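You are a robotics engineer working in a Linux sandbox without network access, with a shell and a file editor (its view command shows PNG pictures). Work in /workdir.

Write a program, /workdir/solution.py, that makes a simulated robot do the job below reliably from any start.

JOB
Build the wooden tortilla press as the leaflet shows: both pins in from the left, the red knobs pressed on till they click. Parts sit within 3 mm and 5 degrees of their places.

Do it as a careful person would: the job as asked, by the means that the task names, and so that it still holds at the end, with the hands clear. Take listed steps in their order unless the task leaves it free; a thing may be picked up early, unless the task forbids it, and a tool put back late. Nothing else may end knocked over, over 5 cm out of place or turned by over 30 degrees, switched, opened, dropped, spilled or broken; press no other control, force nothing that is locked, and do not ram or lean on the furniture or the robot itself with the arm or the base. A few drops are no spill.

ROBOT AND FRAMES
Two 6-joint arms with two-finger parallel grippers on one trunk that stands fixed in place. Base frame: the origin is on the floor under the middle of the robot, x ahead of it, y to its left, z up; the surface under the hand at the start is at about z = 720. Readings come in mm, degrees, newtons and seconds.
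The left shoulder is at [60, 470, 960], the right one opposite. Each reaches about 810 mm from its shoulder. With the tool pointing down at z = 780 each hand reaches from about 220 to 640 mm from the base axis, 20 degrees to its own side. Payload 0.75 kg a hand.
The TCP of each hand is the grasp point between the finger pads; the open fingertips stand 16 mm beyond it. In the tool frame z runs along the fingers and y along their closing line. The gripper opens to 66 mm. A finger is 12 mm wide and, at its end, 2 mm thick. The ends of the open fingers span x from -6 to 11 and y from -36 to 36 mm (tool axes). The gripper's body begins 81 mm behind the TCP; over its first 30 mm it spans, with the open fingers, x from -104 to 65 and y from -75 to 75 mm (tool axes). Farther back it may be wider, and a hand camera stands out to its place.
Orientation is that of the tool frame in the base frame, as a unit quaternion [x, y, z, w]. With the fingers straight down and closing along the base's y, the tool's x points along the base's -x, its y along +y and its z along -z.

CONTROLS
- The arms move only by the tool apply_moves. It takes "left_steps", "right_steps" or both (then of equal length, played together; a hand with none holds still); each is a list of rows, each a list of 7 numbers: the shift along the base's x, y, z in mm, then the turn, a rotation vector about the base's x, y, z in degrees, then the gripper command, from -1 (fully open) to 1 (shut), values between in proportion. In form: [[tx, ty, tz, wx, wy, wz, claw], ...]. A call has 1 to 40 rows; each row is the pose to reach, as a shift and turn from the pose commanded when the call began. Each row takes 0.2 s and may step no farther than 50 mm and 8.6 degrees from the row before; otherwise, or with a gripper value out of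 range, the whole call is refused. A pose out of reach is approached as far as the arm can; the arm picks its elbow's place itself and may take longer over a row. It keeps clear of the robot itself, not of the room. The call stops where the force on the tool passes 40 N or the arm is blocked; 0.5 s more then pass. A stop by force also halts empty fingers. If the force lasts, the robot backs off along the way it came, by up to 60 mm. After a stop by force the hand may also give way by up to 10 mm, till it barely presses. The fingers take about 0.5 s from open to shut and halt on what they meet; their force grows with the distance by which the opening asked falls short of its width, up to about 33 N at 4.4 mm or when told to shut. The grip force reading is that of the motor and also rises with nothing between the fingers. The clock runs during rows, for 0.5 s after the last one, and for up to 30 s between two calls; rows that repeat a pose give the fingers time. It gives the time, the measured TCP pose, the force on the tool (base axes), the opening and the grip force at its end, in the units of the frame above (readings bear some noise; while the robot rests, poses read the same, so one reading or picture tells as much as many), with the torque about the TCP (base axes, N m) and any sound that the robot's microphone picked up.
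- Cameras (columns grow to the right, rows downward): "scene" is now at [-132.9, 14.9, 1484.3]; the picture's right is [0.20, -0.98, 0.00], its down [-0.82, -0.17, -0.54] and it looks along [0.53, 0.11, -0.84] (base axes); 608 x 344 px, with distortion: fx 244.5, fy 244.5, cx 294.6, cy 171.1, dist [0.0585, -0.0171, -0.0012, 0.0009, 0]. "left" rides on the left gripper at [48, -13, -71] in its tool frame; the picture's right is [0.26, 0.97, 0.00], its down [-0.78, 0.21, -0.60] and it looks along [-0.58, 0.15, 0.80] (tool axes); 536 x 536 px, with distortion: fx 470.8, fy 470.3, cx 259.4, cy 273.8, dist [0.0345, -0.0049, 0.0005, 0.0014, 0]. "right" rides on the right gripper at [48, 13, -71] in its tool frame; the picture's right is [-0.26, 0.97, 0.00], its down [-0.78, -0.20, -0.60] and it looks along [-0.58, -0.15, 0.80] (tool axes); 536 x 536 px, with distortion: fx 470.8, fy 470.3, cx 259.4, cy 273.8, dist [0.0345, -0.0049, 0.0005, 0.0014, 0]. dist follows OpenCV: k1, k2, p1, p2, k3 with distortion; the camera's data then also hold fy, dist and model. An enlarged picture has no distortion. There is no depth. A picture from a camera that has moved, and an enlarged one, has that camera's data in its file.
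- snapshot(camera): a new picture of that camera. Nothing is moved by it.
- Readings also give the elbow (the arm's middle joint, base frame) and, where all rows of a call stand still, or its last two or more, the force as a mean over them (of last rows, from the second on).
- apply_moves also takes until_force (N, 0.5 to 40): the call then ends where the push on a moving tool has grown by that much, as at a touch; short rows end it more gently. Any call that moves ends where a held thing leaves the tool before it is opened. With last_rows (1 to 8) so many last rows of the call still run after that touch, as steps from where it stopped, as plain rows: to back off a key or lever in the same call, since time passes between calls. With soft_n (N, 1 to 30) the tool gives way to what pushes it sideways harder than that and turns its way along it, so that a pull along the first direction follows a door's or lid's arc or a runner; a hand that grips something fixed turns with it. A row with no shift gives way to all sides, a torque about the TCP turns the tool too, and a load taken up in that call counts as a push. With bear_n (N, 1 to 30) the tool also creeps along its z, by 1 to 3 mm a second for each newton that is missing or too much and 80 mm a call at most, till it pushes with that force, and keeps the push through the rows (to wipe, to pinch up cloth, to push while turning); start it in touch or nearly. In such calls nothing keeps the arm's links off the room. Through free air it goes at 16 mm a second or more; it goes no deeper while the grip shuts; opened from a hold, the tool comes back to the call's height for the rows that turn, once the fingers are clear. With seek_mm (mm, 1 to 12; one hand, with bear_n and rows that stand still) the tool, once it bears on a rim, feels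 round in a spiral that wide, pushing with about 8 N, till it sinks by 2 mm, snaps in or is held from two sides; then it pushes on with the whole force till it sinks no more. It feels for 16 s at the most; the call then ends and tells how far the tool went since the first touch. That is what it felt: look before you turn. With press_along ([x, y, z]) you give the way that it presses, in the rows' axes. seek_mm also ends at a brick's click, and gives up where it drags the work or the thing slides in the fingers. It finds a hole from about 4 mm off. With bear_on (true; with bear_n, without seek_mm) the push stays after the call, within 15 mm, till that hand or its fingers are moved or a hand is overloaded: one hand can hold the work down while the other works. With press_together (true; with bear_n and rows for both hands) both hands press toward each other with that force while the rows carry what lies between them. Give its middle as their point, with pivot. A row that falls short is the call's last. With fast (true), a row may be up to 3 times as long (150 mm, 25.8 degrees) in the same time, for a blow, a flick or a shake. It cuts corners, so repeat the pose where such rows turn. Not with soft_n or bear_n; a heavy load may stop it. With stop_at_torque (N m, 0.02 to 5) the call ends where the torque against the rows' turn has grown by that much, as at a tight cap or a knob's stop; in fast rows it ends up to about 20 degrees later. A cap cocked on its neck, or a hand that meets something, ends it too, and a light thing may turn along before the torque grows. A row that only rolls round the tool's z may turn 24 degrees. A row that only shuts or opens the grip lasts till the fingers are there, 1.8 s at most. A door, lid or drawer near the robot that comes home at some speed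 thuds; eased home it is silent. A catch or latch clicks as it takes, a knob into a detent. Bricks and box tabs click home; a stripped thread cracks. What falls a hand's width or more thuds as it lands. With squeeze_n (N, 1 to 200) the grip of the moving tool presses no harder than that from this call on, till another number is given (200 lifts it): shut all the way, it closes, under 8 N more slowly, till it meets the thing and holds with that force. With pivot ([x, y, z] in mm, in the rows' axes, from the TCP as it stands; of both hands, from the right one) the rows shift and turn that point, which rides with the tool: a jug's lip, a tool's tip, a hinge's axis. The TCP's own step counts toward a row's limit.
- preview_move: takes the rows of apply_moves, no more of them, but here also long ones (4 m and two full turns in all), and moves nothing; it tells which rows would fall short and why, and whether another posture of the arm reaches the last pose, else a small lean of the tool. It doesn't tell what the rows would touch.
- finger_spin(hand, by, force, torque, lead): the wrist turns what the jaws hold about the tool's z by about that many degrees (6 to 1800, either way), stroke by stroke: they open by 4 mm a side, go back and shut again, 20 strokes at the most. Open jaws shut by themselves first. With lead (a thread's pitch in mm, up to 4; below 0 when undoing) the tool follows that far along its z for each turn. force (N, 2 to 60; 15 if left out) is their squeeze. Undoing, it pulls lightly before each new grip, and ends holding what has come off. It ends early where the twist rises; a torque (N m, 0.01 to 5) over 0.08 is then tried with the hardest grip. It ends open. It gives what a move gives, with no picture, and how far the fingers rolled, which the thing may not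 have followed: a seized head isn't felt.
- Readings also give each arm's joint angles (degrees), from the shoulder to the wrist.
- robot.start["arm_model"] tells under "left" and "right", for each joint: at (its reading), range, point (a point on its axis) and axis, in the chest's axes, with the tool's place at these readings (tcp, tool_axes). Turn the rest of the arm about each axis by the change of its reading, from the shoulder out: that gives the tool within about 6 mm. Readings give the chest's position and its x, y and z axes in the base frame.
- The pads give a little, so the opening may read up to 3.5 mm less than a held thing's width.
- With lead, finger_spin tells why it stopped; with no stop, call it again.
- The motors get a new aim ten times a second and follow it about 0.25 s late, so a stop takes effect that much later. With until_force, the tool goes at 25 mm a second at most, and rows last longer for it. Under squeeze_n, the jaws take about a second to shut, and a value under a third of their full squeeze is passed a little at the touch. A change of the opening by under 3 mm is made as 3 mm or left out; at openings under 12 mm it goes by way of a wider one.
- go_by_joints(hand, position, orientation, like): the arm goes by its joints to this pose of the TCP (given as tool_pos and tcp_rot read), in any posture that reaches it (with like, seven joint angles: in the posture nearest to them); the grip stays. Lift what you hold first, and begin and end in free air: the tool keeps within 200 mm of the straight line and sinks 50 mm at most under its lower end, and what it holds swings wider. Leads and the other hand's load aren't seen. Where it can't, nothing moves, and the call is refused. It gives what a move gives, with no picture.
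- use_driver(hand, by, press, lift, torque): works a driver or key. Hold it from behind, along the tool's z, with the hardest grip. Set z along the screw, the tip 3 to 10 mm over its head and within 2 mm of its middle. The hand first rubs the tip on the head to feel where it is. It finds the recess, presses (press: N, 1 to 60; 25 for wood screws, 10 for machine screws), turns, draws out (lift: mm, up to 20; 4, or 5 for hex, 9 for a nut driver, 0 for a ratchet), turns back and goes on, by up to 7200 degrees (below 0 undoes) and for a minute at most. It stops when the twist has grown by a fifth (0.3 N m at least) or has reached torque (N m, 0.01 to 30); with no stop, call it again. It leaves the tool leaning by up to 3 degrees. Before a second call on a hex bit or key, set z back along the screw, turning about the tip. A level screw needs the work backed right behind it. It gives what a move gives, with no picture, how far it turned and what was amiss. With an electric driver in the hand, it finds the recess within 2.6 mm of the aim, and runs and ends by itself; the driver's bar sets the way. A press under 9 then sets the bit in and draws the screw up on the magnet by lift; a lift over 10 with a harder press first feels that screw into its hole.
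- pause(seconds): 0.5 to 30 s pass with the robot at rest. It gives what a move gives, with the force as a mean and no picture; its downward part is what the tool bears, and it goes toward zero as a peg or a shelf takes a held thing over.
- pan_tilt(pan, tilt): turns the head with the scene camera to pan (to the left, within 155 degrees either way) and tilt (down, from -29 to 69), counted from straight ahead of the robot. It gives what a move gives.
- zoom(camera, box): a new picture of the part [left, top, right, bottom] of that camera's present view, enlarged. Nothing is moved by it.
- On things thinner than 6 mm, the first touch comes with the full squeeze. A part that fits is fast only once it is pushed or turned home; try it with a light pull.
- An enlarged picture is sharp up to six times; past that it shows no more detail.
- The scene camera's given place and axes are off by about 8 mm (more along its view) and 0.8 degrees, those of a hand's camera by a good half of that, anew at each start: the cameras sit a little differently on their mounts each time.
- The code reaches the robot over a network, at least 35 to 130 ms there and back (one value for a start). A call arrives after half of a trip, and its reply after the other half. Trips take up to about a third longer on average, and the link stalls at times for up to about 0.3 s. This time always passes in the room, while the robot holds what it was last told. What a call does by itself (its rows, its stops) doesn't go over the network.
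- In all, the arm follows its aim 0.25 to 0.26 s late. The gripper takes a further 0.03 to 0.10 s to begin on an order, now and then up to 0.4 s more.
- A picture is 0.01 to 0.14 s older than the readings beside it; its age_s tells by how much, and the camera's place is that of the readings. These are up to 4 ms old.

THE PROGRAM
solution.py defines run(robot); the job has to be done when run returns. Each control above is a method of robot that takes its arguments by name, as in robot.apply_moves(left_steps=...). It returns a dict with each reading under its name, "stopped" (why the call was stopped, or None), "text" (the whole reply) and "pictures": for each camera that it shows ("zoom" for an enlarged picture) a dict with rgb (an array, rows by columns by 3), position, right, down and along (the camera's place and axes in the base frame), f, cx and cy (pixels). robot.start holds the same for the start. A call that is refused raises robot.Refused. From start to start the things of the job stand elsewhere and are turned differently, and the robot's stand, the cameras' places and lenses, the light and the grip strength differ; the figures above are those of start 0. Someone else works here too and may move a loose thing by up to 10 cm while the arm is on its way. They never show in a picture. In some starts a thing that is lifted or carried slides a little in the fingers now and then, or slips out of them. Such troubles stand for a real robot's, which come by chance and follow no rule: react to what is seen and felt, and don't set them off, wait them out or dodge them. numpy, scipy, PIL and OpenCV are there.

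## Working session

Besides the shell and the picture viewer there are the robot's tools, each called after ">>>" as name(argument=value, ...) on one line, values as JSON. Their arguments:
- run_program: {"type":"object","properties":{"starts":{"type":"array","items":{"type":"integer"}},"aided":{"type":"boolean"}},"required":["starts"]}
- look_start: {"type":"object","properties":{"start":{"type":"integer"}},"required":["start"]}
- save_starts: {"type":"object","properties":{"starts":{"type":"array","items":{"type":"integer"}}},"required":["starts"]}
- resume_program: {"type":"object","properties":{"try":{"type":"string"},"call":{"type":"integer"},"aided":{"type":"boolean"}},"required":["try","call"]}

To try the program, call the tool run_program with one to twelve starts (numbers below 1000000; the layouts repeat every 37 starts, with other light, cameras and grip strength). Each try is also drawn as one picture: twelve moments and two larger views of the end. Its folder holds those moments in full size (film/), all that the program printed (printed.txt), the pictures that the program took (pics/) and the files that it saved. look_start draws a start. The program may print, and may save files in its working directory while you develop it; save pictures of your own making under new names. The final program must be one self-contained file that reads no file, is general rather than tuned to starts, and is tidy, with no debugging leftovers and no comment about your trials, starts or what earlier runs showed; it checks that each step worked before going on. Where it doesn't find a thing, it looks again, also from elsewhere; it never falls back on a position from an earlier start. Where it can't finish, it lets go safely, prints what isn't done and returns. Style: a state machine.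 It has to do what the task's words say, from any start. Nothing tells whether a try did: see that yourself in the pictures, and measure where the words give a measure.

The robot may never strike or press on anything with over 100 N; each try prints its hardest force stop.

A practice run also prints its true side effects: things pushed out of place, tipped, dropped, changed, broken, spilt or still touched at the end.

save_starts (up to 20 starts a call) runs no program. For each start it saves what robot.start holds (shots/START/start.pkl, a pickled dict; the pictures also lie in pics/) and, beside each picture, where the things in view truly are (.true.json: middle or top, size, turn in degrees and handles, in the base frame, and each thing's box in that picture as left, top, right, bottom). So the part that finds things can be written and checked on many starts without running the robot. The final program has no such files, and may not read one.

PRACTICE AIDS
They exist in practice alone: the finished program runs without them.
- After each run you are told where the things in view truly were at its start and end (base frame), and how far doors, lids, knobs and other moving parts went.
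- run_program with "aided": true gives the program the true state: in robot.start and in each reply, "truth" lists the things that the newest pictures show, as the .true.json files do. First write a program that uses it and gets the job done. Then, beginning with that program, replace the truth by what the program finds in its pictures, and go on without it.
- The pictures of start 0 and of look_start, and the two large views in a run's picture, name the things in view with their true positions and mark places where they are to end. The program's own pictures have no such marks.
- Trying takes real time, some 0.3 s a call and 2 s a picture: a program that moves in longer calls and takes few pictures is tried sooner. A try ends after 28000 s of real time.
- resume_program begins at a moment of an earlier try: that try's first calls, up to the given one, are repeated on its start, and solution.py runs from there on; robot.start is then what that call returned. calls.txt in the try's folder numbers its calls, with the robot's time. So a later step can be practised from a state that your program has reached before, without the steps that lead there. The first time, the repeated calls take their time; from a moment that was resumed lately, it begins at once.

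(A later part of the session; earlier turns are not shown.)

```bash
            lacking = np.mean([moves[arm] - made for arm, made in self.shove(moves, X, 8).items()], axis=0)
            self.belief.put(self.base, bench.board, shifted(target, -lacking[0] * X), spread((2, 2, 2), (0.5, 1.5, 1)))
            self.look_at_base(self.base.at, 0)
            if bench.along < stop - 5 or (stop == -34 and abs(bench.base_ends[1, 1]) > 0.8):
                break
        self.belief.loosen(self.base, spread((1, 1, 2), (0.5, 1, 0.5)))
        return State.RETURN_BASE

    def nudge_base(self, end):
        """Pushes the base's near (0) or far (1) end sideways on to the middle line."""
        side = np.sign(self.bench.base_ends[end, 1])
        arm, way = self.rig.left if side > 0 else self.rig.right, -side * Y
        self.set_fingers({arm: (self.base, ((-60, 55)[end], 85 * side, -13))}, way)
        for _ in range(5):
            error = self.bench.base_ends[end, 1] * side
            if error < 0.45:
                break
            self.shove({arm: 0.75 * error * way}, way, 10)
            self.belief.loosen(self.base, spread((0.3, 0.5 + error / 2, 1.5), (0.5, 0.7, 0.2 + error / 8)))
            self.look_at_base(self.base.at, 0)
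        return State.RETURN_BASE

    def report(self):
        """Takes the hands clear, has a last look, and says what is not done."""
        for arm in self.rig.arms:
            self.rig.park(arm)
        for part in self.placed.values():
            self.belief.loosen(part, spread(0.4, 0.4))
        self.eyes = []
        self.look_at_base(self.base.at, 0.5)
        undone = [step.name for step in STEPS if step not in self.placed or not self.sits(step, 3.0)]
        if self.bench.along < -3 or self.bench.base_ends[0, 2] > 3:
            undone.append("base back in its brackets")
        print("Not done: " + ", ".join(undone) if undone else "The tortilla press is built.")
        return State.DONE


def run(robot):
    Job(robot).run()
E
python3 - <<'E'
import sys; sys.path.insert(0,'/workdir/dev')
from ed import *
sub('e_robot.py','self.aim, self.opening, self.held = reported_pose(start, name), WIDE_OPEN, None','self.aim, self.opening, self.held, self.grasp = reported_pose(start, name), WIDE_OPEN, None, None')
import json
for s in range(20):
    T=json.load(open('/workdir/shots/%d/pics/000_scene.true.json'%s))['things']
    print(s,len(T),[(t['name'].split()[-1],t['centre'],t['size'],t['yaw'],t['tilt']) for t in T if t.get('tilt',0)>3])
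E
```

```text
0 13 [('pin', [625.0, 194.0, 745.0], [22.0, 22.0, 112.0], -2.0, 90), ('pin', [545.0, 194.0, 745.0], [22.0, 22.0, 112.0], -2.0, 90), ('knob', [625.0, -126.0, 743.0], [22.0, 22.0, 19.0], -94.0, 89), ('knob', [545.0, -126.0, 743.0], [22.0, 22.0, 19.0], -93.0, 89)]
1 13 [('pin', [625.0, 194.0, 745.0], [22.0, 22.0, 112.0], -2.0, 90), ('pin', [545.0, 194.0, 745.0], [22.0, 22.0, 112.0], -2.0, 90), ('knob', [625.0, -125.0, 743.0], [22.0, 22.0, 19.0], -94.0, 89), ('knob', [545.0, -125.0, 743.0], [22.0, 22.0, 19.0], -93.0, 89)]
2 13 [('pin', [575.0, 144.0, 745.0], [22.0, 22.0, 112.0], -2.0, 90), ('pin', [495.0, 144.0, 745.0], [22.0, 22.0, 112.0], -2.0, 90), ('knob', [575.0, -176.0, 743.0], [22.0, 22.0, 19.0], -94.0, 89), ('knob', [495.0, -176.0, 743.0], [22.0, 22.0, 19.0], -93.0, 89)]
3 12 [('bar', [532.0, 444.0, 735.0], [32.0, 104.0, 14.0], -42.0, 10), ('pin', [575.0, 194.0, 745.0], [22.0, 22.0, 112.0], -2.0, 90), ('pin', [495.0, 194.0, 745.0], [22.0, 22.0, 112.0], -2.0, 90), ('knob', [575.0, -126.0, 743.0], [22.0, 22.0, 19.0], -91.0, 89), ('knob', [495.0, -125.0, 743.0], [22.0, 22.0, 19.0], -90.0, 89)]
4 13 [('pin', [625.0, 194.0, 745.0], [22.0, 22.0, 112.0], -2.0, 90), ('pin', [545.0, 194.0, 745.0], [22.0, 22.0, 112.0], -2.0, 90), ('knob', [625.0, -125.0, 743.0], [22.0, 22.0, 19.0], -94.0, 89), ('knob', [545.0, -125.0, 743.0], [22.0, 22.0, 19.0], -93.0, 89)]
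5 13 [('block', [724.0, 368.0, 731.0], [22.0, 32.0, 58.0], 38.0, 90), ('bar', [506.0, 409.0, 732.0], [32.0, 104.0, 14.0], -82.0, 12), ('pin', [575.0, 144.0, 745.0], [22.0, 22.0, 112.0], -1.0, 90), ('pin', [495.0, 144.0, 745.0], [22.0, 22.0, 112.0], -1.0, 90), ('knob', [575.0, -176.0, 743.0], [22.0, 22.0, 19.0], -90.0, 89), ('knob', [495.0, -175.0, 743.0], [22.0, 22.0, 19.0], -90.0, 89)]
6 13 [('pin', [575.0, 194.0, 745.0], [22.0, 22.0, 112.0], -2.0, 90), ('pin', [495.0, 194.0, 745.0], [22.0, 22.0, 112.0], -2.0, 90), ('knob', [575.0, -126.0, 743.0], [22.0, 22.0, 19.0], -94.0, 89), ('knob', [495.0, -126.0, 743.0], [22.0, 22.0, 19.0], -93.0, 89)]
7 13 [('pin', [575.0, 144.0, 745.0], [22.0, 22.0, 112.0], -2.0, 90), ('pin', [495.0, 144.0, 745.0], [22.0, 22.0, 112.0], -2.0, 90), ('knob', [575.0, -176.0, 743.0], [22.0, 22.0, 19.0], -94.0, 89), ('knob', [495.0, -176.0, 743.0], [22.0, 22.0, 19.0], -93.0, 89)]
8 13 [('pin', [625.0, 194.0, 745.0], [22.0, 22.0, 112.0], 1.0, 90), ('pin', [545.0, 194.0, 745.0], [22.0, 22.0, 112.0], 1.0, 90), ('knob', [625.0, -126.0, 743.0], [22.0, 22.0, 19.0], -91.0, 89), ('knob', [545.0, -126.0, 743.0], [22.0, 22.0, 19.0], -90.0, 89)]
9 13 [('pin', [625.0, 194.0, 745.0], [22.0, 22.0, 112.0], -2.0, 90), ('pin', [545.0, 194.0, 745.0], [22.0, 22.0, 112.0], -2.0, 90), ('knob', [625.0, -125.0, 743.0], [22.0, 22.0, 19.0], -94.0, 89), ('knob', [545.0, -125.0, 743.0], [22.0, 22.0, 19.0], -93.0, 89)]
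10 13 [('pin', [625.0, 144.0, 745.0], [22.0, 22.0, 112.0], -2.0, 90), ('pin', [545.0, 144.0, 745.0], [22.0, 22.0, 112.0], -2.0, 90), ('knob', [625.0, -176.0, 743.0], [22.0, 22.0, 19.0], -94.0, 89), ('knob', [545.0, -176.0, 743.0], [22.0, 22.0, 19.0], -93.0, 89)]
11 13 [('bar', [540.0, 455.0, 734.0], [32.0, 104.0, 14.0], 43.0, 8), ('pin', [625.0, 194.0, 745.0], [22.0, 22.0, 112.0], -1.0, 90), ('pin', [545.0, 194.0, 745.0], [22.0, 22.0, 112.0], -1.0, 90), ('knob', [625.0, -126.0, 743.0], [22.0, 22.0, 19.0], -91.0, 89), ('knob', [545.0, -126.0, 743.0], [22.0, 22.0, 19.0], -90.0, 89)]
12 13 [('block', [589.0, 453.0, 731.0], [22.0, 32.0, 58.0], -103.0, 90), ('pin', [575.0, 144.0, 745.0], [22.0, 22.0, 112.0], -2.0, 90), ('pin', [495.0, 144.0, 745.0], [22.0, 22.0, 112.0], -2.0, 90), ('knob', [575.0, -176.0, 743.0], [22.0, 22.0, 19.0], -91.0, 89), ('knob', [495.0, -176.0, 743.0], [22.0, 22.0, 19.0], -90.0, 89)]
13 12 [('pin', [625.0, 194.0, 745.0], [22.0, 22.0, 112.0], -2.0, 90), ('pin', [545.0, 194.0, 745.0], [22.0, 22.0, 112.0], -2.0, 90), ('knob', [625.0, -126.0, 743.0], [22.0, 22.0, 19.0], -94.0, 89), ('knob', [545.0, -126.0, 743.0], [22.0, 22.0, 19.0], -93.0, 89)]
14 13 [('pin', [625.0, 194.0, 745.0], [22.0, 22.0, 112.0], -2.0, 90), ('pin', [545.0, 194.0, 745.0], [22.0, 22.0, 112.0], -2.0, 90), ('knob', [625.0, -125.0, 743.0], [22.0, 22.0, 19.0], -94.0, 89), ('knob', [545.0, -125.0, 743.0], [22.0, 22.0, 19.0], -93.0, 89)]
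15 13 [('block', [485.0, 455.0, 731.0], [22.0, 32.0, 58.0], -89.0, 90), ('pin', [575.0, 144.0, 745.0], [22.0, 22.0, 112.0], -1.0, 90), ('pin', [495.0, 144.0, 745.0], [22.0, 22.0, 112.0], -1.0, 90), ('knob', [575.0, -176.0, 743.0], [22.0, 22.0, 19.0], -91.0, 89), ('knob', [495.0, -175.0, 743.0], [22.0, 22.0, 19.0], -90.0, 89)]
16 13 [('bar', [618.0, 454.0, 734.0], [32.0, 104.0, 14.0], 142.0, 8), ('pin', [575.0, 194.0, 745.0], [22.0, 22.0, 112.0], -1.0, 90), ('pin', [495.0, 194.0, 745.0], [22.0, 22.0, 112.0], -1.0, 90), ('knob', [575.0, -126.0, 743.0], [22.0, 22.0, 19.0], -91.0, 89), ('knob', [495.0, -126.0, 743.0], [22.0, 22.0, 19.0], -90.0, 89)]
17 13 [('pin', [625.0, 194.0, 745.0], [22.0, 22.0, 112.0], -2.0, 90), ('pin', [545.0, 194.0, 745.0], [22.0, 22.0, 112.0], -2.0, 90), ('knob', [625.0, -126.0, 743.0], [22.0, 22.0, 19.0], -94.0, 89), ('knob', [545.0, -126.0, 743.0], [22.0, 22.0, 19.0], -93.0, 89)]
18 13 [('block', [583.0, 446.0, 731.0], [22.0, 32.0, 58.0], 63.0, 90), ('bar', [479.0, 391.0, 736.0], [32.0, 104.0, 14.0], 10.0, 10), ('pin', [575.0, 144.0, 745.0], [22.0, 22.0, 112.0], -2.0, 90), ('pin', [495.0, 144.0, 745.0], [22.0, 22.0, 112.0], -2.0, 90), ('knob', [575.0, -175.0, 743.0], [22.0, 22.0, 19.0], -90.0, 89), ('knob', [495.0, -175.0, 743.0], [22.0, 22.0, 19.0], -90.0, 89)]
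19 13 [('pin', [575.0, 194.0, 745.0], [22.0, 22.0, 112.0], -2.0, 90), ('pin', [495.0, 194.0, 745.0], [22.0, 22.0, 112.0], -2.0, 90), ('knob', [575.0, -126.0, 743.0], [22.0, 22.0, 19.0], -94.0, 89), ('knob', [495.0, -126.0, 743.0], [22.0, 22.0, 19.0], -93.0, 89)]
```

```bash
cd /workdir; ls; ls src dev; wc -l src/*.py; cat dev/build.sh; cat dev/sol.py; cat dev/ed.py
```

```text
R.pkl
R2.pkl
R3.pkl
__pycache__
dev
m.png
m0.png
m1.png
m2.png
m3.png
mont.py
pics
runs
shots
solution.py
src
start0
t1.py
t2.py
t3.py
tab.py
dev:
a1.py
a2.py
ba.py
build.sh
e1.py
e2.py
e3.py
e4.py
ed.py
f1.py
f2.pkl
f2.py
f3.pkl
f3.py
fnd.py
k1.py
kin.py
meas.py
mv.py
off.py
p1.py
p2.py
plot.py
relook.py
s12.py
s13.py
shape.py
sol.py
x1.py
x2.py
x3.py

src:
a_geometry.py
b_shapes.py
c_vision.py
d_search.py
e_robot.py
f_bench.py
g_grasps.py
h_job.py
z_dev.py
   148 src/a_geometry.py
   239 src/b_shapes.py
   344 src/c_vision.py
    79 src/d_search.py
   443 src/e_robot.py
   155 src/f_bench.py
   167 src/g_grasps.py
   602 src/h_job.py
    64 src/z_dev.py
  2241 total
#!/bin/bash
# build.sh extra.py : sections + harness + an experiment
cd /workdir; cat src/[a-y]_*.py src/z_dev.py "$@" > solution.py; python3 -m py_compile solution.py && wc -l solution.py
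"loads the sections of the solution as one module"
import glob,sys,json,cv2,pickle,os,time
_src=''.join(open(f).read() for f in sorted(glob.glob('/workdir/src/[a-y]_*.py')))
if '\nclass Job' not in _src: _src+='\nclass Job: pass\n'
_dev=open('/workdir/src/z_dev.py').read();_src+=_dev[:_dev.index('_call = Rig.call')]+_dev[_dev.index('def _overlay'):_dev.index('def _montage')]
open('/tmp/_sol.py','w').write(_src)
exec(compile(_src,'/tmp/_sol.py','exec'),globals())
np.set_printoptions(precision=2,suppress=True,linewidth=170)
overlay=_overlay
def load_pic(f):
    j=json.load(open(f[:-4]+'.json'));im=cv2.imread(f)[:,:,::-1].copy()
    if 'dist' in j: im=cv2.undistort(im,np.array([[j['f'],0,j['cx']],[0,j.get('fy',j['f']),j['cy']],[0,0,1]]),np.array(j['dist'],float),None,np.array([[j['f'],0,j['cx']],[0,j['f'],j['cy']],[0,0,1]]))
    j['rgb']=im;return j
def save(f,ims,cols=None):
    if not isinstance(ims,list): ims=[ims]
    cols=cols or len(ims);h=max(i.shape[0] for i in ims);w=max(i.shape[1] for i in ims)
    M=np.zeros((h*((len(ims)+cols-1)//cols),w*cols,3),np.uint8)
    for k,i in enumerate(ims): M[k//cols*h:k//cols*h+i.shape[0],k%cols*w:k%cols*w+i.shape[1]]=i
    cv2.imwrite(f,M[:,:,::-1])
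def dots(im,uv,c=(0,0,255)):
    for u in uv: cv2.circle(im,(int(round(u[0]*16)),int(round(u[1]*16))),12,c,-1,cv2.LINE_AA,4)
def rundir(n): return glob.glob('/workdir/runs/%03d_*'%int(n))[0]
def state(n,tag): return pickle.load(open(sorted(glob.glob(rundir(n)+'/st/*%s.pkl'%tag))[0],'rb'))
def log(n): return [json.loads(l) for l in open(rundir(n)+'/log.jsonl')]
SHAPES['heap']=SHAPES['shirt']
def sub(f,a,b):
    f='/workdir/src/'+f;s=open(f).read(); assert s.count(a)==1,(f,a,s.count(a)); open(f,'w').write(s.replace(a,b))
def cut(f,a,b,new):
    f='/workdir/src/'+f;s=open(f).read(); assert s.count(a)==1,(f,a,s.count(a)); i=s.index(a); j=s.index(b,i) if b else len(s); open(f,'w').write(s[:i]+new+s[j:])
```

```bash
cd /workdir; cat src/a_geometry.py src/b_shapes.py
```

```text
"""Builds the wooden tortilla press.

Every part has an edge model that is fitted to the pictures of the head and hand cameras. One Kalman filter
holds the poses of the parts together with the errors of the arms and cameras, so each picture also calibrates
the robot. The far end of the base is beyond a square grasp, so the base is drawn out of its brackets for the
work and slid home afterwards. The job itself is the state machine in the class Job.

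Lengths are in mm, angles in degrees, and poses are 4 x 4 matrices.
"""
import enum
import functools
import itertools
from typing import NamedTuple

import cv2
import numpy as np
from scipy.spatial.transform import Rotation

# ------------------------------------------------------------------------------------------------ poses

X, Y, Z = AXES = np.eye(3)
DEGREE = np.pi / 180


def pose(at=(0, 0, 0), turn=(0, 0, 0)):
    """The pose with this origin and this rotation vector."""
    T = np.eye(4)
    T[:3, :3] = cv2.Rodrigues(np.asarray(turn, float) * DEGREE)[0]
    T[:3, 3] = at
    return T


def turned(*turns):
    """The rotation made of these rotation vectors, each in the axes that the ones before it leave."""
    T = np.eye(4)
    for turn in turns:
        T = T @ pose(turn=turn)
    return T


def inv(T):
    back = np.eye(4)
    back[:3, :3] = T[:3, :3].T
    back[:3, 3] = -T[:3, 3] @ T[:3, :3]
    return back


def carry(T, points):
    return np.asarray(points, float) @ T[:3, :3].T + T[:3, 3]


def shifted(T, by):
    moved = T.copy()
    moved[:3, 3] += by
    return moved


def turn_of(T):
    return Rotation.from_matrix(T[:3, :3]).as_rotvec() / DEGREE


def length(v):
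    return np.sqrt(np.sum(np.square(v), axis=-1))


def unit(v):
    return v / (length(v)[..., None] + 1e-12)


def apart(A, B):
    """Distance and angle between two poses."""
    return length(A[:3, 3] - B[:3, 3]), length(turn_of(inv(A) @ B))


def blend(A, B, share):
    T = A @ pose(turn=share * turn_of(inv(A) @ B))
    T[:3, 3] += share * (B[:3, 3] - A[:3, 3])
    return T


def twist_map(T):
    """Maps a small shift and turn in the axes of T to a twist (mm, rad) about the world's origin."""
    R = T[:3, :3]
    return np.block([[R, np.cross(T[:3, 3], R.T).T * DEGREE], [np.zeros((3, 3)), R * DEGREE]])


# ------------------------------------------------------------------------------------------------ arm kinematics

SIDES = {"left": 1, "right": -1}
UPPER_ARM, ELBOW_SET, FOREARM, HAND = 305.9, 78.77, 300.0, 199.7
JOINT_LOW = np.array([-175, -104, 2, -175, -105, -175])
JOINT_HIGH = np.array([175, 70, 178, 175, 126, 175])
FLANGE = pose(turn=90 * Y)


def shoulder(side):
    return np.array([60.0, 470.0 * side, 960.0])


def links(side, q):
    """The frames of the six joints, the joints' axes and the tool's pose."""
    steps = ((shoulder(side), -side * Z, q[0]), (0 * X, Y, q[1] - ELBOW_SET), (UPPER_ARM * X, Y, q[2] + ELBOW_SET - 90),
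             (FOREARM * X, -side * X, q[3]), (0 * X, Y, q[4]), (0 * X, -side * X, q[5]))
    T, frames, axes = np.eye(4), [], []
    for at, axis, angle in steps:
        T = T @ pose(at, axis * angle)
        frames.append(T)
        axes.append(T[:3, :3] @ axis)
    return np.array(frames), np.array(axes), T @ pose(HAND * X) @ FLANGE


def forward(side, q):
    return links(side, q)[2]


def jacobian(side, q, point):
    """The shift (mm) of a point that rides on the tool, and the tool's turn, for each degree of each joint."""
    frames, axes, _ = links(side, q)
    return np.vstack([np.cross(axes, point - frames[:, :3, 3]).T * DEGREE, axes.T])


def wrist_reach(side, T):
    return length(T[:3, 3] - HAND * T[:3, 2] - shoulder(side))


def inverse(side, T, like=None):
    """Joint angles for a tool pose, with the wrist bent down or as in `like`; None if it is out of reach."""
    wrist = T[:3, 3] - HAND * T[:3, 2] - shoulder(side)
    span = length(wrist)
    if not 100 < span < UPPER_ARM + FOREARM - 0.01:
        return None
    heading = np.arctan2(wrist[1], wrist[0]) / DEGREE
    rise = (np.arcsin(wrist[2] / span) + np.arccos((UPPER_ARM**2 + span**2 - FOREARM**2) / (2 * UPPER_ARM * span))) / DEGREE
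    bend = 180 - np.arccos((UPPER_ARM**2 + FOREARM**2 - span**2) / (2 * UPPER_ARM * FOREARM)) / DEGREE
    M = turned(heading * Z, (bend - rise) * Y)[:3, :3].T @ T[:3, :3] @ FLANGE[:3, :3].T
    roll, pitch, spin = np.array([np.arctan2(M[1, 0], -M[2, 0]), np.arccos(np.clip(M[0, 0], -1, 1)),
                                  np.arctan2(M[0, 1], M[0, 2])]) / DEGREE
    q = np.array([-side * heading, ELBOW_SET - rise, 90 - ELBOW_SET + bend, -side * roll, pitch, -side * spin])
    if like is None:
        return q
    postures = [q, q * [1, 1, 1, 1, -1, 1] + [0, 0, 0, 180, 0, 180]]
    return min((like + (p - like + 180) % 360 - 180 for p in postures), key=lambda p: np.abs(p - like).sum())


def pointing(heading, lean, roll=0):
    """The tool's rotation with the fingers leaning from straight down toward a heading."""
    return turned(heading * Z, (180 - lean) * Y, roll * Z)


# ------------------------------------------------------------------------------------------------ shapes

class Shape:
    """Samples along a thing's edges, and the convex solids that it is made of.

    A sample has a point, a tangent, the normals of the two faces that meet there and a rounding radius. Samples
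    without normals lie on a cylinder's axis and stand for its outline. Drawn lines are samples marked as ridges.
    """

    def __init__(self, step=2.0):
        self.step, self.rows, self.solids, self.corners = step, [], [], []

    def line(self, a, b, face1=0 * X, face2=0 * X, radius=0.0):
        a, b = np.array(a, float), np.array(b, float)
        count = max(2, int(round(length(b - a) / self.step)))
        for share in (np.arange(count) + 0.5) / count:
            self.rows.append([*(a + share * (b - a)), *unit(b - a), *face1, *face2, radius, 0])
        return self

    def solid(self, corners, normals, radius=0.0):
        corners, normals = np.array(corners, float), unit(np.array(normals, float))
        centre = corners.mean(axis=0)
        self.corners += list(corners)
        self.solids.append((normals, (corners @ normals.T).max(axis=0), centre, length(corners - centre).max(), radius))
        return self

    def bulk(self, low, high, radius=0.0):
        """A box that hides and obstructs, but whose edges are not looked for."""
        return self.solid(list(itertools.product(*zip(low, high))), [*AXES, *-AXES], radius)

    def box(self, low, high, radius=0.0, without=()):
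        """A box; `without` names faces, as their normals, whose edges are left out."""
        bounds = {-1: np.array(low, float) + radius, 1: np.array(high, float) - radius}
        for a, u, v in itertools.product(range(3), (-1, 1), (-1, 1)):
            b, c = (a + 1) % 3, (a + 2) % 3
            if not any(u * face[b] > 0 or v * face[c] > 0 for face in without):
                ends = np.zeros((2, 3))
                ends[:, a], ends[:, b], ends[:, c] = (low[a] + 1, high[a] - 1), bounds[u][b], bounds[v][c]
                self.line(*ends, u * AXES[b], v * AXES[c], radius)
        return self.bulk(low, high, radius)

    def rectangle(self, centre, half1, half2, normal):
        corners = [np.add(centre, u * half1 + v * half2) for u, v in ((-1, -1), (1, -1), (1, 1), (-1, 1))]
        for a, b in zip(corners, corners[1:] + corners[:1]):
            self.line(a, b, normal, normal)
        return self

    def ring(self, centre, normal, radius, rim=False, ridge=False):
        across = np.roll(np.abs(normal), 1)
        count = int(2 * np.pi * radius / (self.step if rim or ridge else 1.0))
        for angle in (np.arange(count) + 0.5) * 2 * np.pi / count:
            out = across * np.cos(angle) + np.cross(normal, across) * np.sin(angle)
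            self.rows.append([*np.add(centre, radius * out), *np.cross(normal, out), *normal, *(out if rim else normal), 0, ridge])
        return self

    def cylinder(self, a, b, radius, rims=(True, True)):
        a, b = np.array(a, float), np.array(b, float)
        axis = unit(b - a).round()
        self.line(a, b, radius=radius).line(b, a, radius=radius)
        for end, normal, wanted in zip((a, b), (-axis, axis), rims):
            if wanted:
                self.ring(end, normal, radius, rim=True)
        across, angles = np.roll(np.abs(axis), 1), np.arange(12) * np.pi / 6
        around = np.outer(np.cos(angles), across) + np.outer(np.sin(angles), np.cross(axis, across))
        return self.solid([*(a + radius * around), *(b + radius * around)], [*around, axis, -axis], 0.1 * radius)

    def wedge(self, tip, root):
        """The solid between two quadrangles, with its edges at the tip and along the sides."""
        tip, root = np.array(tip, float), np.array(root, float)
        corners = np.vstack([tip, root])
        faces = unit(np.cross(np.roll(tip, -1, axis=0) - tip, root - tip))
        faces *= np.sign(np.sum(faces * (tip - corners.mean(axis=0)), axis=1))[:, None]
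        for i in range(4):
            self.line(tip[i], root[i], faces[i - 1], faces[i]).line(tip[i], tip[(i + 1) % 4], faces[i], Z)
        return self.solid(corners, [*faces, Z, -Z])

    def finish(self):
        rows = np.array(self.rows, float).reshape(-1, 14)
        self.points, self.tangents, self.face1, self.face2 = np.split(rows[:, :12], 4, axis=1)
        self.radii, self.ridges = rows[:, 12], rows[:, 13] > 0
        self.outward = self.face1 + self.face2
        self.skin = np.vstack([(self.points + unit(self.outward) * self.radii[:, None])[::2], self.corners])
        self.middle = (self.skin.min(axis=0) + self.skin.max(axis=0)) / 2
        self.size = length(self.skin - self.middle).max()
        return self

    def contour(self, eye):
        """Where the edges appear from a viewpoint, and which of them face it."""
        sight = unit(eye - self.points)
        facing1, facing2 = np.sum(sight * self.face1, axis=1), np.sum(sight * self.face2, axis=1)
        offset = unit(np.cross(self.tangents, sight))
        offset *= np.where(np.sum(offset * self.outward, axis=1) < 0, -1, 1)[:, None]
        inner = (facing1 > 0) & (facing2 > 0)
        offset[inner] = unit(self.outward[inner])
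        return self.points + offset * self.radii[:, None], ~self.outward.any(axis=1) | (np.maximum(facing1, facing2) > 0.1)

    def hides(self, eye, points, margin=0.0):
        """Which points are hidden from the viewpoint by the solids, grown by a margin."""
        hidden, rays = np.zeros(len(points), bool), eye - points
        for normals, bounds, centre, size, radius in self.solids:
            share = np.clip(np.sum((centre - points) * rays, axis=1) / np.sum(rays * rays, axis=1), 0, 1)
            near = np.flatnonzero(length(points + share[:, None] * rays - centre) < size + margin)
            if len(near):
                rate = rays[near] @ normals.T
                rate[np.abs(rate) < 1e-9] = 1e-9
                cross = (bounds + margin - 0.1 - 0.45 * radius - points[near] @ normals.T) / rate
                hidden[near] |= np.where(rate > 0, cross, 1).min(axis=1).clip(max=1) > np.where(rate < 0, cross, 0).max(axis=1).clip(min=0)
        return hidden

    def cast(self, origins, rays):
        """How far along each ray the first solid begins."""
        origins, rays = np.broadcast_arrays(origins, rays)
        depth = np.full(len(rays), np.inf)
        for normals, bounds, centre, size, _ in self.solids:
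            near = np.flatnonzero(length(np.cross(rays, centre - origins)) < size)
            rate = rays[near] @ normals.T
            rate[np.abs(rate) < 1e-9] = 1e-9
            cross = (bounds - origins[near] @ normals.T) / rate
            enter, leave = np.where(rate < 0, cross, -np.inf).max(axis=1), np.where(rate > 0, cross, np.inf).min(axis=1)
            hit = (enter < leave) & (enter > 0)
            depth[near[hit]] = np.minimum(depth[near[hit]], enter[hit])
        return depth

    def gap(self, points):
        """About how far the nearest of the points is from the solids; below zero if it is inside."""
        if not len(points):
            return np.inf
        return min((points @ normals.T - bounds).max(axis=1).min() for normals, bounds, *_ in self.solids)


# The board's origin lies on its top under the middle of the base, and the base's in the middle of its own top.
TABLE_Z, BOARD_THICKNESS, BASE_THICKNESS, BRACKET_HEIGHT, TENON = 720.0, 9.0, 28.0, 8.0, 14.0
FAR_MORTISE, NEAR_MORTISE = np.array([100.0, 31.5, 0.0]), np.array([-100.0, 27.5, 0.0])
BLOCK_HOLE, POST_HOLE, LID_HOLE, LEVER_HOLE = 28.2 * Z, 64.9 * Z, np.array([84.2, 0, 28.2]), -101.0 * X
PIN_LENGTH, PIN_HEAD, KNOB_LENGTH = 98.0, 14.0, 19.0
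FINGERTIP, WIDE_OPEN = np.array([2.8, 0.0, 16.0]), 66.0
STOCK = {"lid": [(0.7, -330.3, 0)], "lever": [(1, -195, 12)], "knob": [(40, -125.5, 14), (-40, -125.5, 14)],
         "bar": [], "post": [(-100, 295, 14), (-34, 295, 14)], "block": [(34, 295, 14), (100, 295, 14)],
         "pin": [(40, 226, 16), (-40, 226, 16)]}


def board_shape():
    shape = Shape(5.0).box((-135, -430, -BOARD_THICKNESS), (135, 430, 0), without=[-Z])
    shape.box((-125, 273, 0), (125, 317, 12), without=[-Z])
    shape.bulk((-420, -700, -60), (330, 700, -BOARD_THICKNESS))
    shape.step = 3.0
    for sx, sy in itertools.product((-1, 1), (-1, 1)):
        for x, y in ((121, 56), (91, 86)):
            low, high = np.sort([[sx * x, sy * y, 0], [sx * 131, sy * 96, BRACKET_HEIGHT]], axis=0)
            shape.box(low, high, without=[-Z])
    for x, y, z in STOCK["pin"]:
        for dx, dy in itertools.product((-8.5, 8.5), (-16, -76)):
            shape.bulk((x + dx - 3, y + dy - 3, 0), (x + dx + 3, y + dy + 3, z))
    for x, y, z in STOCK["knob"]:
        for low, high in (((-14, -21), (-9.5, 2)), ((9.5, -21), (14, 2)), ((-10, -23), (10, -20))):
            shape.bulk((x + low[0], y + low[1], 0), (x + high[0], y + high[1], 8))
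    return shape


def base_shape():
    shape = Shape(3.0).box((-120, -85, -BASE_THICKNESS), (120, 85, 0), without=[-Z])
    shape.rectangle((-120.2, 0, -13.6), 60 * Y, 2.9 * Z, -X)
    shape.ring(0.3 * Z, Z, 62, ridge=True).ring(0.3 * Z, Z, 36, ridge=True)
    shape.step = 1.5
    for side in (-1, 1):
        shape.rectangle(FAR_MORTISE * (1, side, 1), 11.5 * X, 6.5 * Y, Z)
        shape.rectangle(NEAR_MORTISE * (1, side, 1), 7.5 * X, 10.5 * Y, Z)
    return shape


def upright_shape(half, height, hole, tenon):
    """A hinge block or lever post, with the origin in the middle of its shoulder."""
    shape = Shape().box((-16, -half, 0), (16, half, height), 1.2)
    shape.box((-tenon[0], -tenon[1], 1.5 - TENON), (*tenon, 0), without=[Z, -Z])
    shape.rectangle(-TENON * Z, (tenon[0] - 1.5) * X, (tenon[1] - 1.5) * Y, -Z)
    return shape.ring(hole + half * Y, Y, 5.7).ring(hole - half * Y, -Y, 5.7)


def lid_shape():
    shape = Shape(3.0).box((-97.5, -85, 0), (66.6, 85, 17.6), 1.7).box((-89.4, -20, 17.6), (97.7, 20, 37.8), 1.7)
    for x in (-60, 10):
        shape.cylinder((x, 0, 37.8), (x, 0, 47), 3.75, (True, False))
    return shape.ring(LID_HOLE + 20 * Y, Y, 5.5).ring(LID_HOLE - 20 * Y, -Y, 5.5)


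def lever_shape():
    shape = Shape(3.0).box((-115, -12, -12), (49.3, 12, 12), 1.9).box((49.3, -12, -12), (115, 12, 12), 5.0, without=[-X])
    return shape.ring(LEVER_HOLE + 12 * Y, Y, 6).ring(LEVER_HOLE - 12 * Y, -Y, 6)


def bar_shape():
    shape = Shape().box((-52, -16, -7), (52, 16, 7), 1.2)
    for x, side in itertools.product((-35, 35), (-1, 1)):
        shape.ring((x, 0, 7 * side), side * Z, 4.55)
    return shape


def pin_shape():
    """The origin is under the head, and the tip points along -y."""
    shape = Shape(1.5).cylinder(0 * Y, PIN_HEAD * Y, 11).cylinder(-86 * Y, 0 * Y, 5, (False, False))
    return shape.cylinder(-95 * Y, -88 * Y, 3, (False, False)).bulk((-1.5, -PIN_LENGTH, -1.5), (1.5, -95, 1.5))


def knob_shape():
    """The origin is in the mouth of the hole, which faces +y."""
    shape = Shape(1.5).cylinder(-16 * Y, 0 * Y, 11).ring(-KNOB_LENGTH * Y, -Y, 8, rim=True).ring(0 * Y, Y, 4.1)
    return shape.bulk((-5.5, -KNOB_LENGTH, -5.5), (5.5, -16, 5.5))


def finger_section(back):
    """The corners of the finger on the tool's +y side, this far back from its tip, with the jaws shut."""
    low, high, inner, outer = -2.1 - 0.348 * back, 7.7 + 0.215 * back, 0.09 * back, 2.2 + 0.4 * back
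    return [(x, y, FINGERTIP[2] - back) for x, y in ((low, inner), (high, inner), (high, outer), (low, outer))]


def knuckle_shape():
    shape = Shape(8.0).wedge(finger_section(50), [(-34, 6, -62), (30, 6, -62), (30, 33, -62), (-34, 33, -62)])
    return shape.box((-34, 6, -81), (30, 33, -62))


def palm_shape(side):
    """The gripper's rail, its motor and wrist, the hand camera and the block opposite it."""
    shape = Shape(12.0).box((-30, -75, -111), (30, 75, -81)).box((-35, -30, -225), (35, 30, -111))
    shape.box((47, -13 * side - 12, -105), (72, -13 * side + 12, -73)).box((-104, -25, -160), (-35, 25, -105))
    return shape


SHAPES = {name: shape.finish() for name, shape in {
    "board": board_shape(), "base": base_shape(), "block": upright_shape(11, 44.2, BLOCK_HOLE, (11, 6)),
    "post": upright_shape(15, 80.2, POST_HOLE, (7, 10)), "lid": lid_shape(), "lever": lever_shape(), "bar": bar_shape(),
    "pin": pin_shape(), "knob": knob_shape(),
    "finger": Shape().wedge(finger_section(0), finger_section(50)), "knuckle": knuckle_shape(),
    "left": palm_shape(1), "right": palm_shape(-1), "forearm": Shape(15.0).box((-FOREARM, -35, -35), (0, 35, 35)),
    "platform": Shape(15.0).box((-60, -620, 775), (180, 620, 838), without=[-X, -Z]),
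    "shirt": Shape(15.0).box((-110, -650, -9), (110, -450, 70)),
    "leaflet": Shape(12.0).wedge([(265, -190, 260), (275, -190, 260), (275, 190, 260), (265, 190, 260)],
                                 [(170, -190, -9), (370, -190, -9), (370, 190, -9), (170, 190, -9)])}.items()}
```

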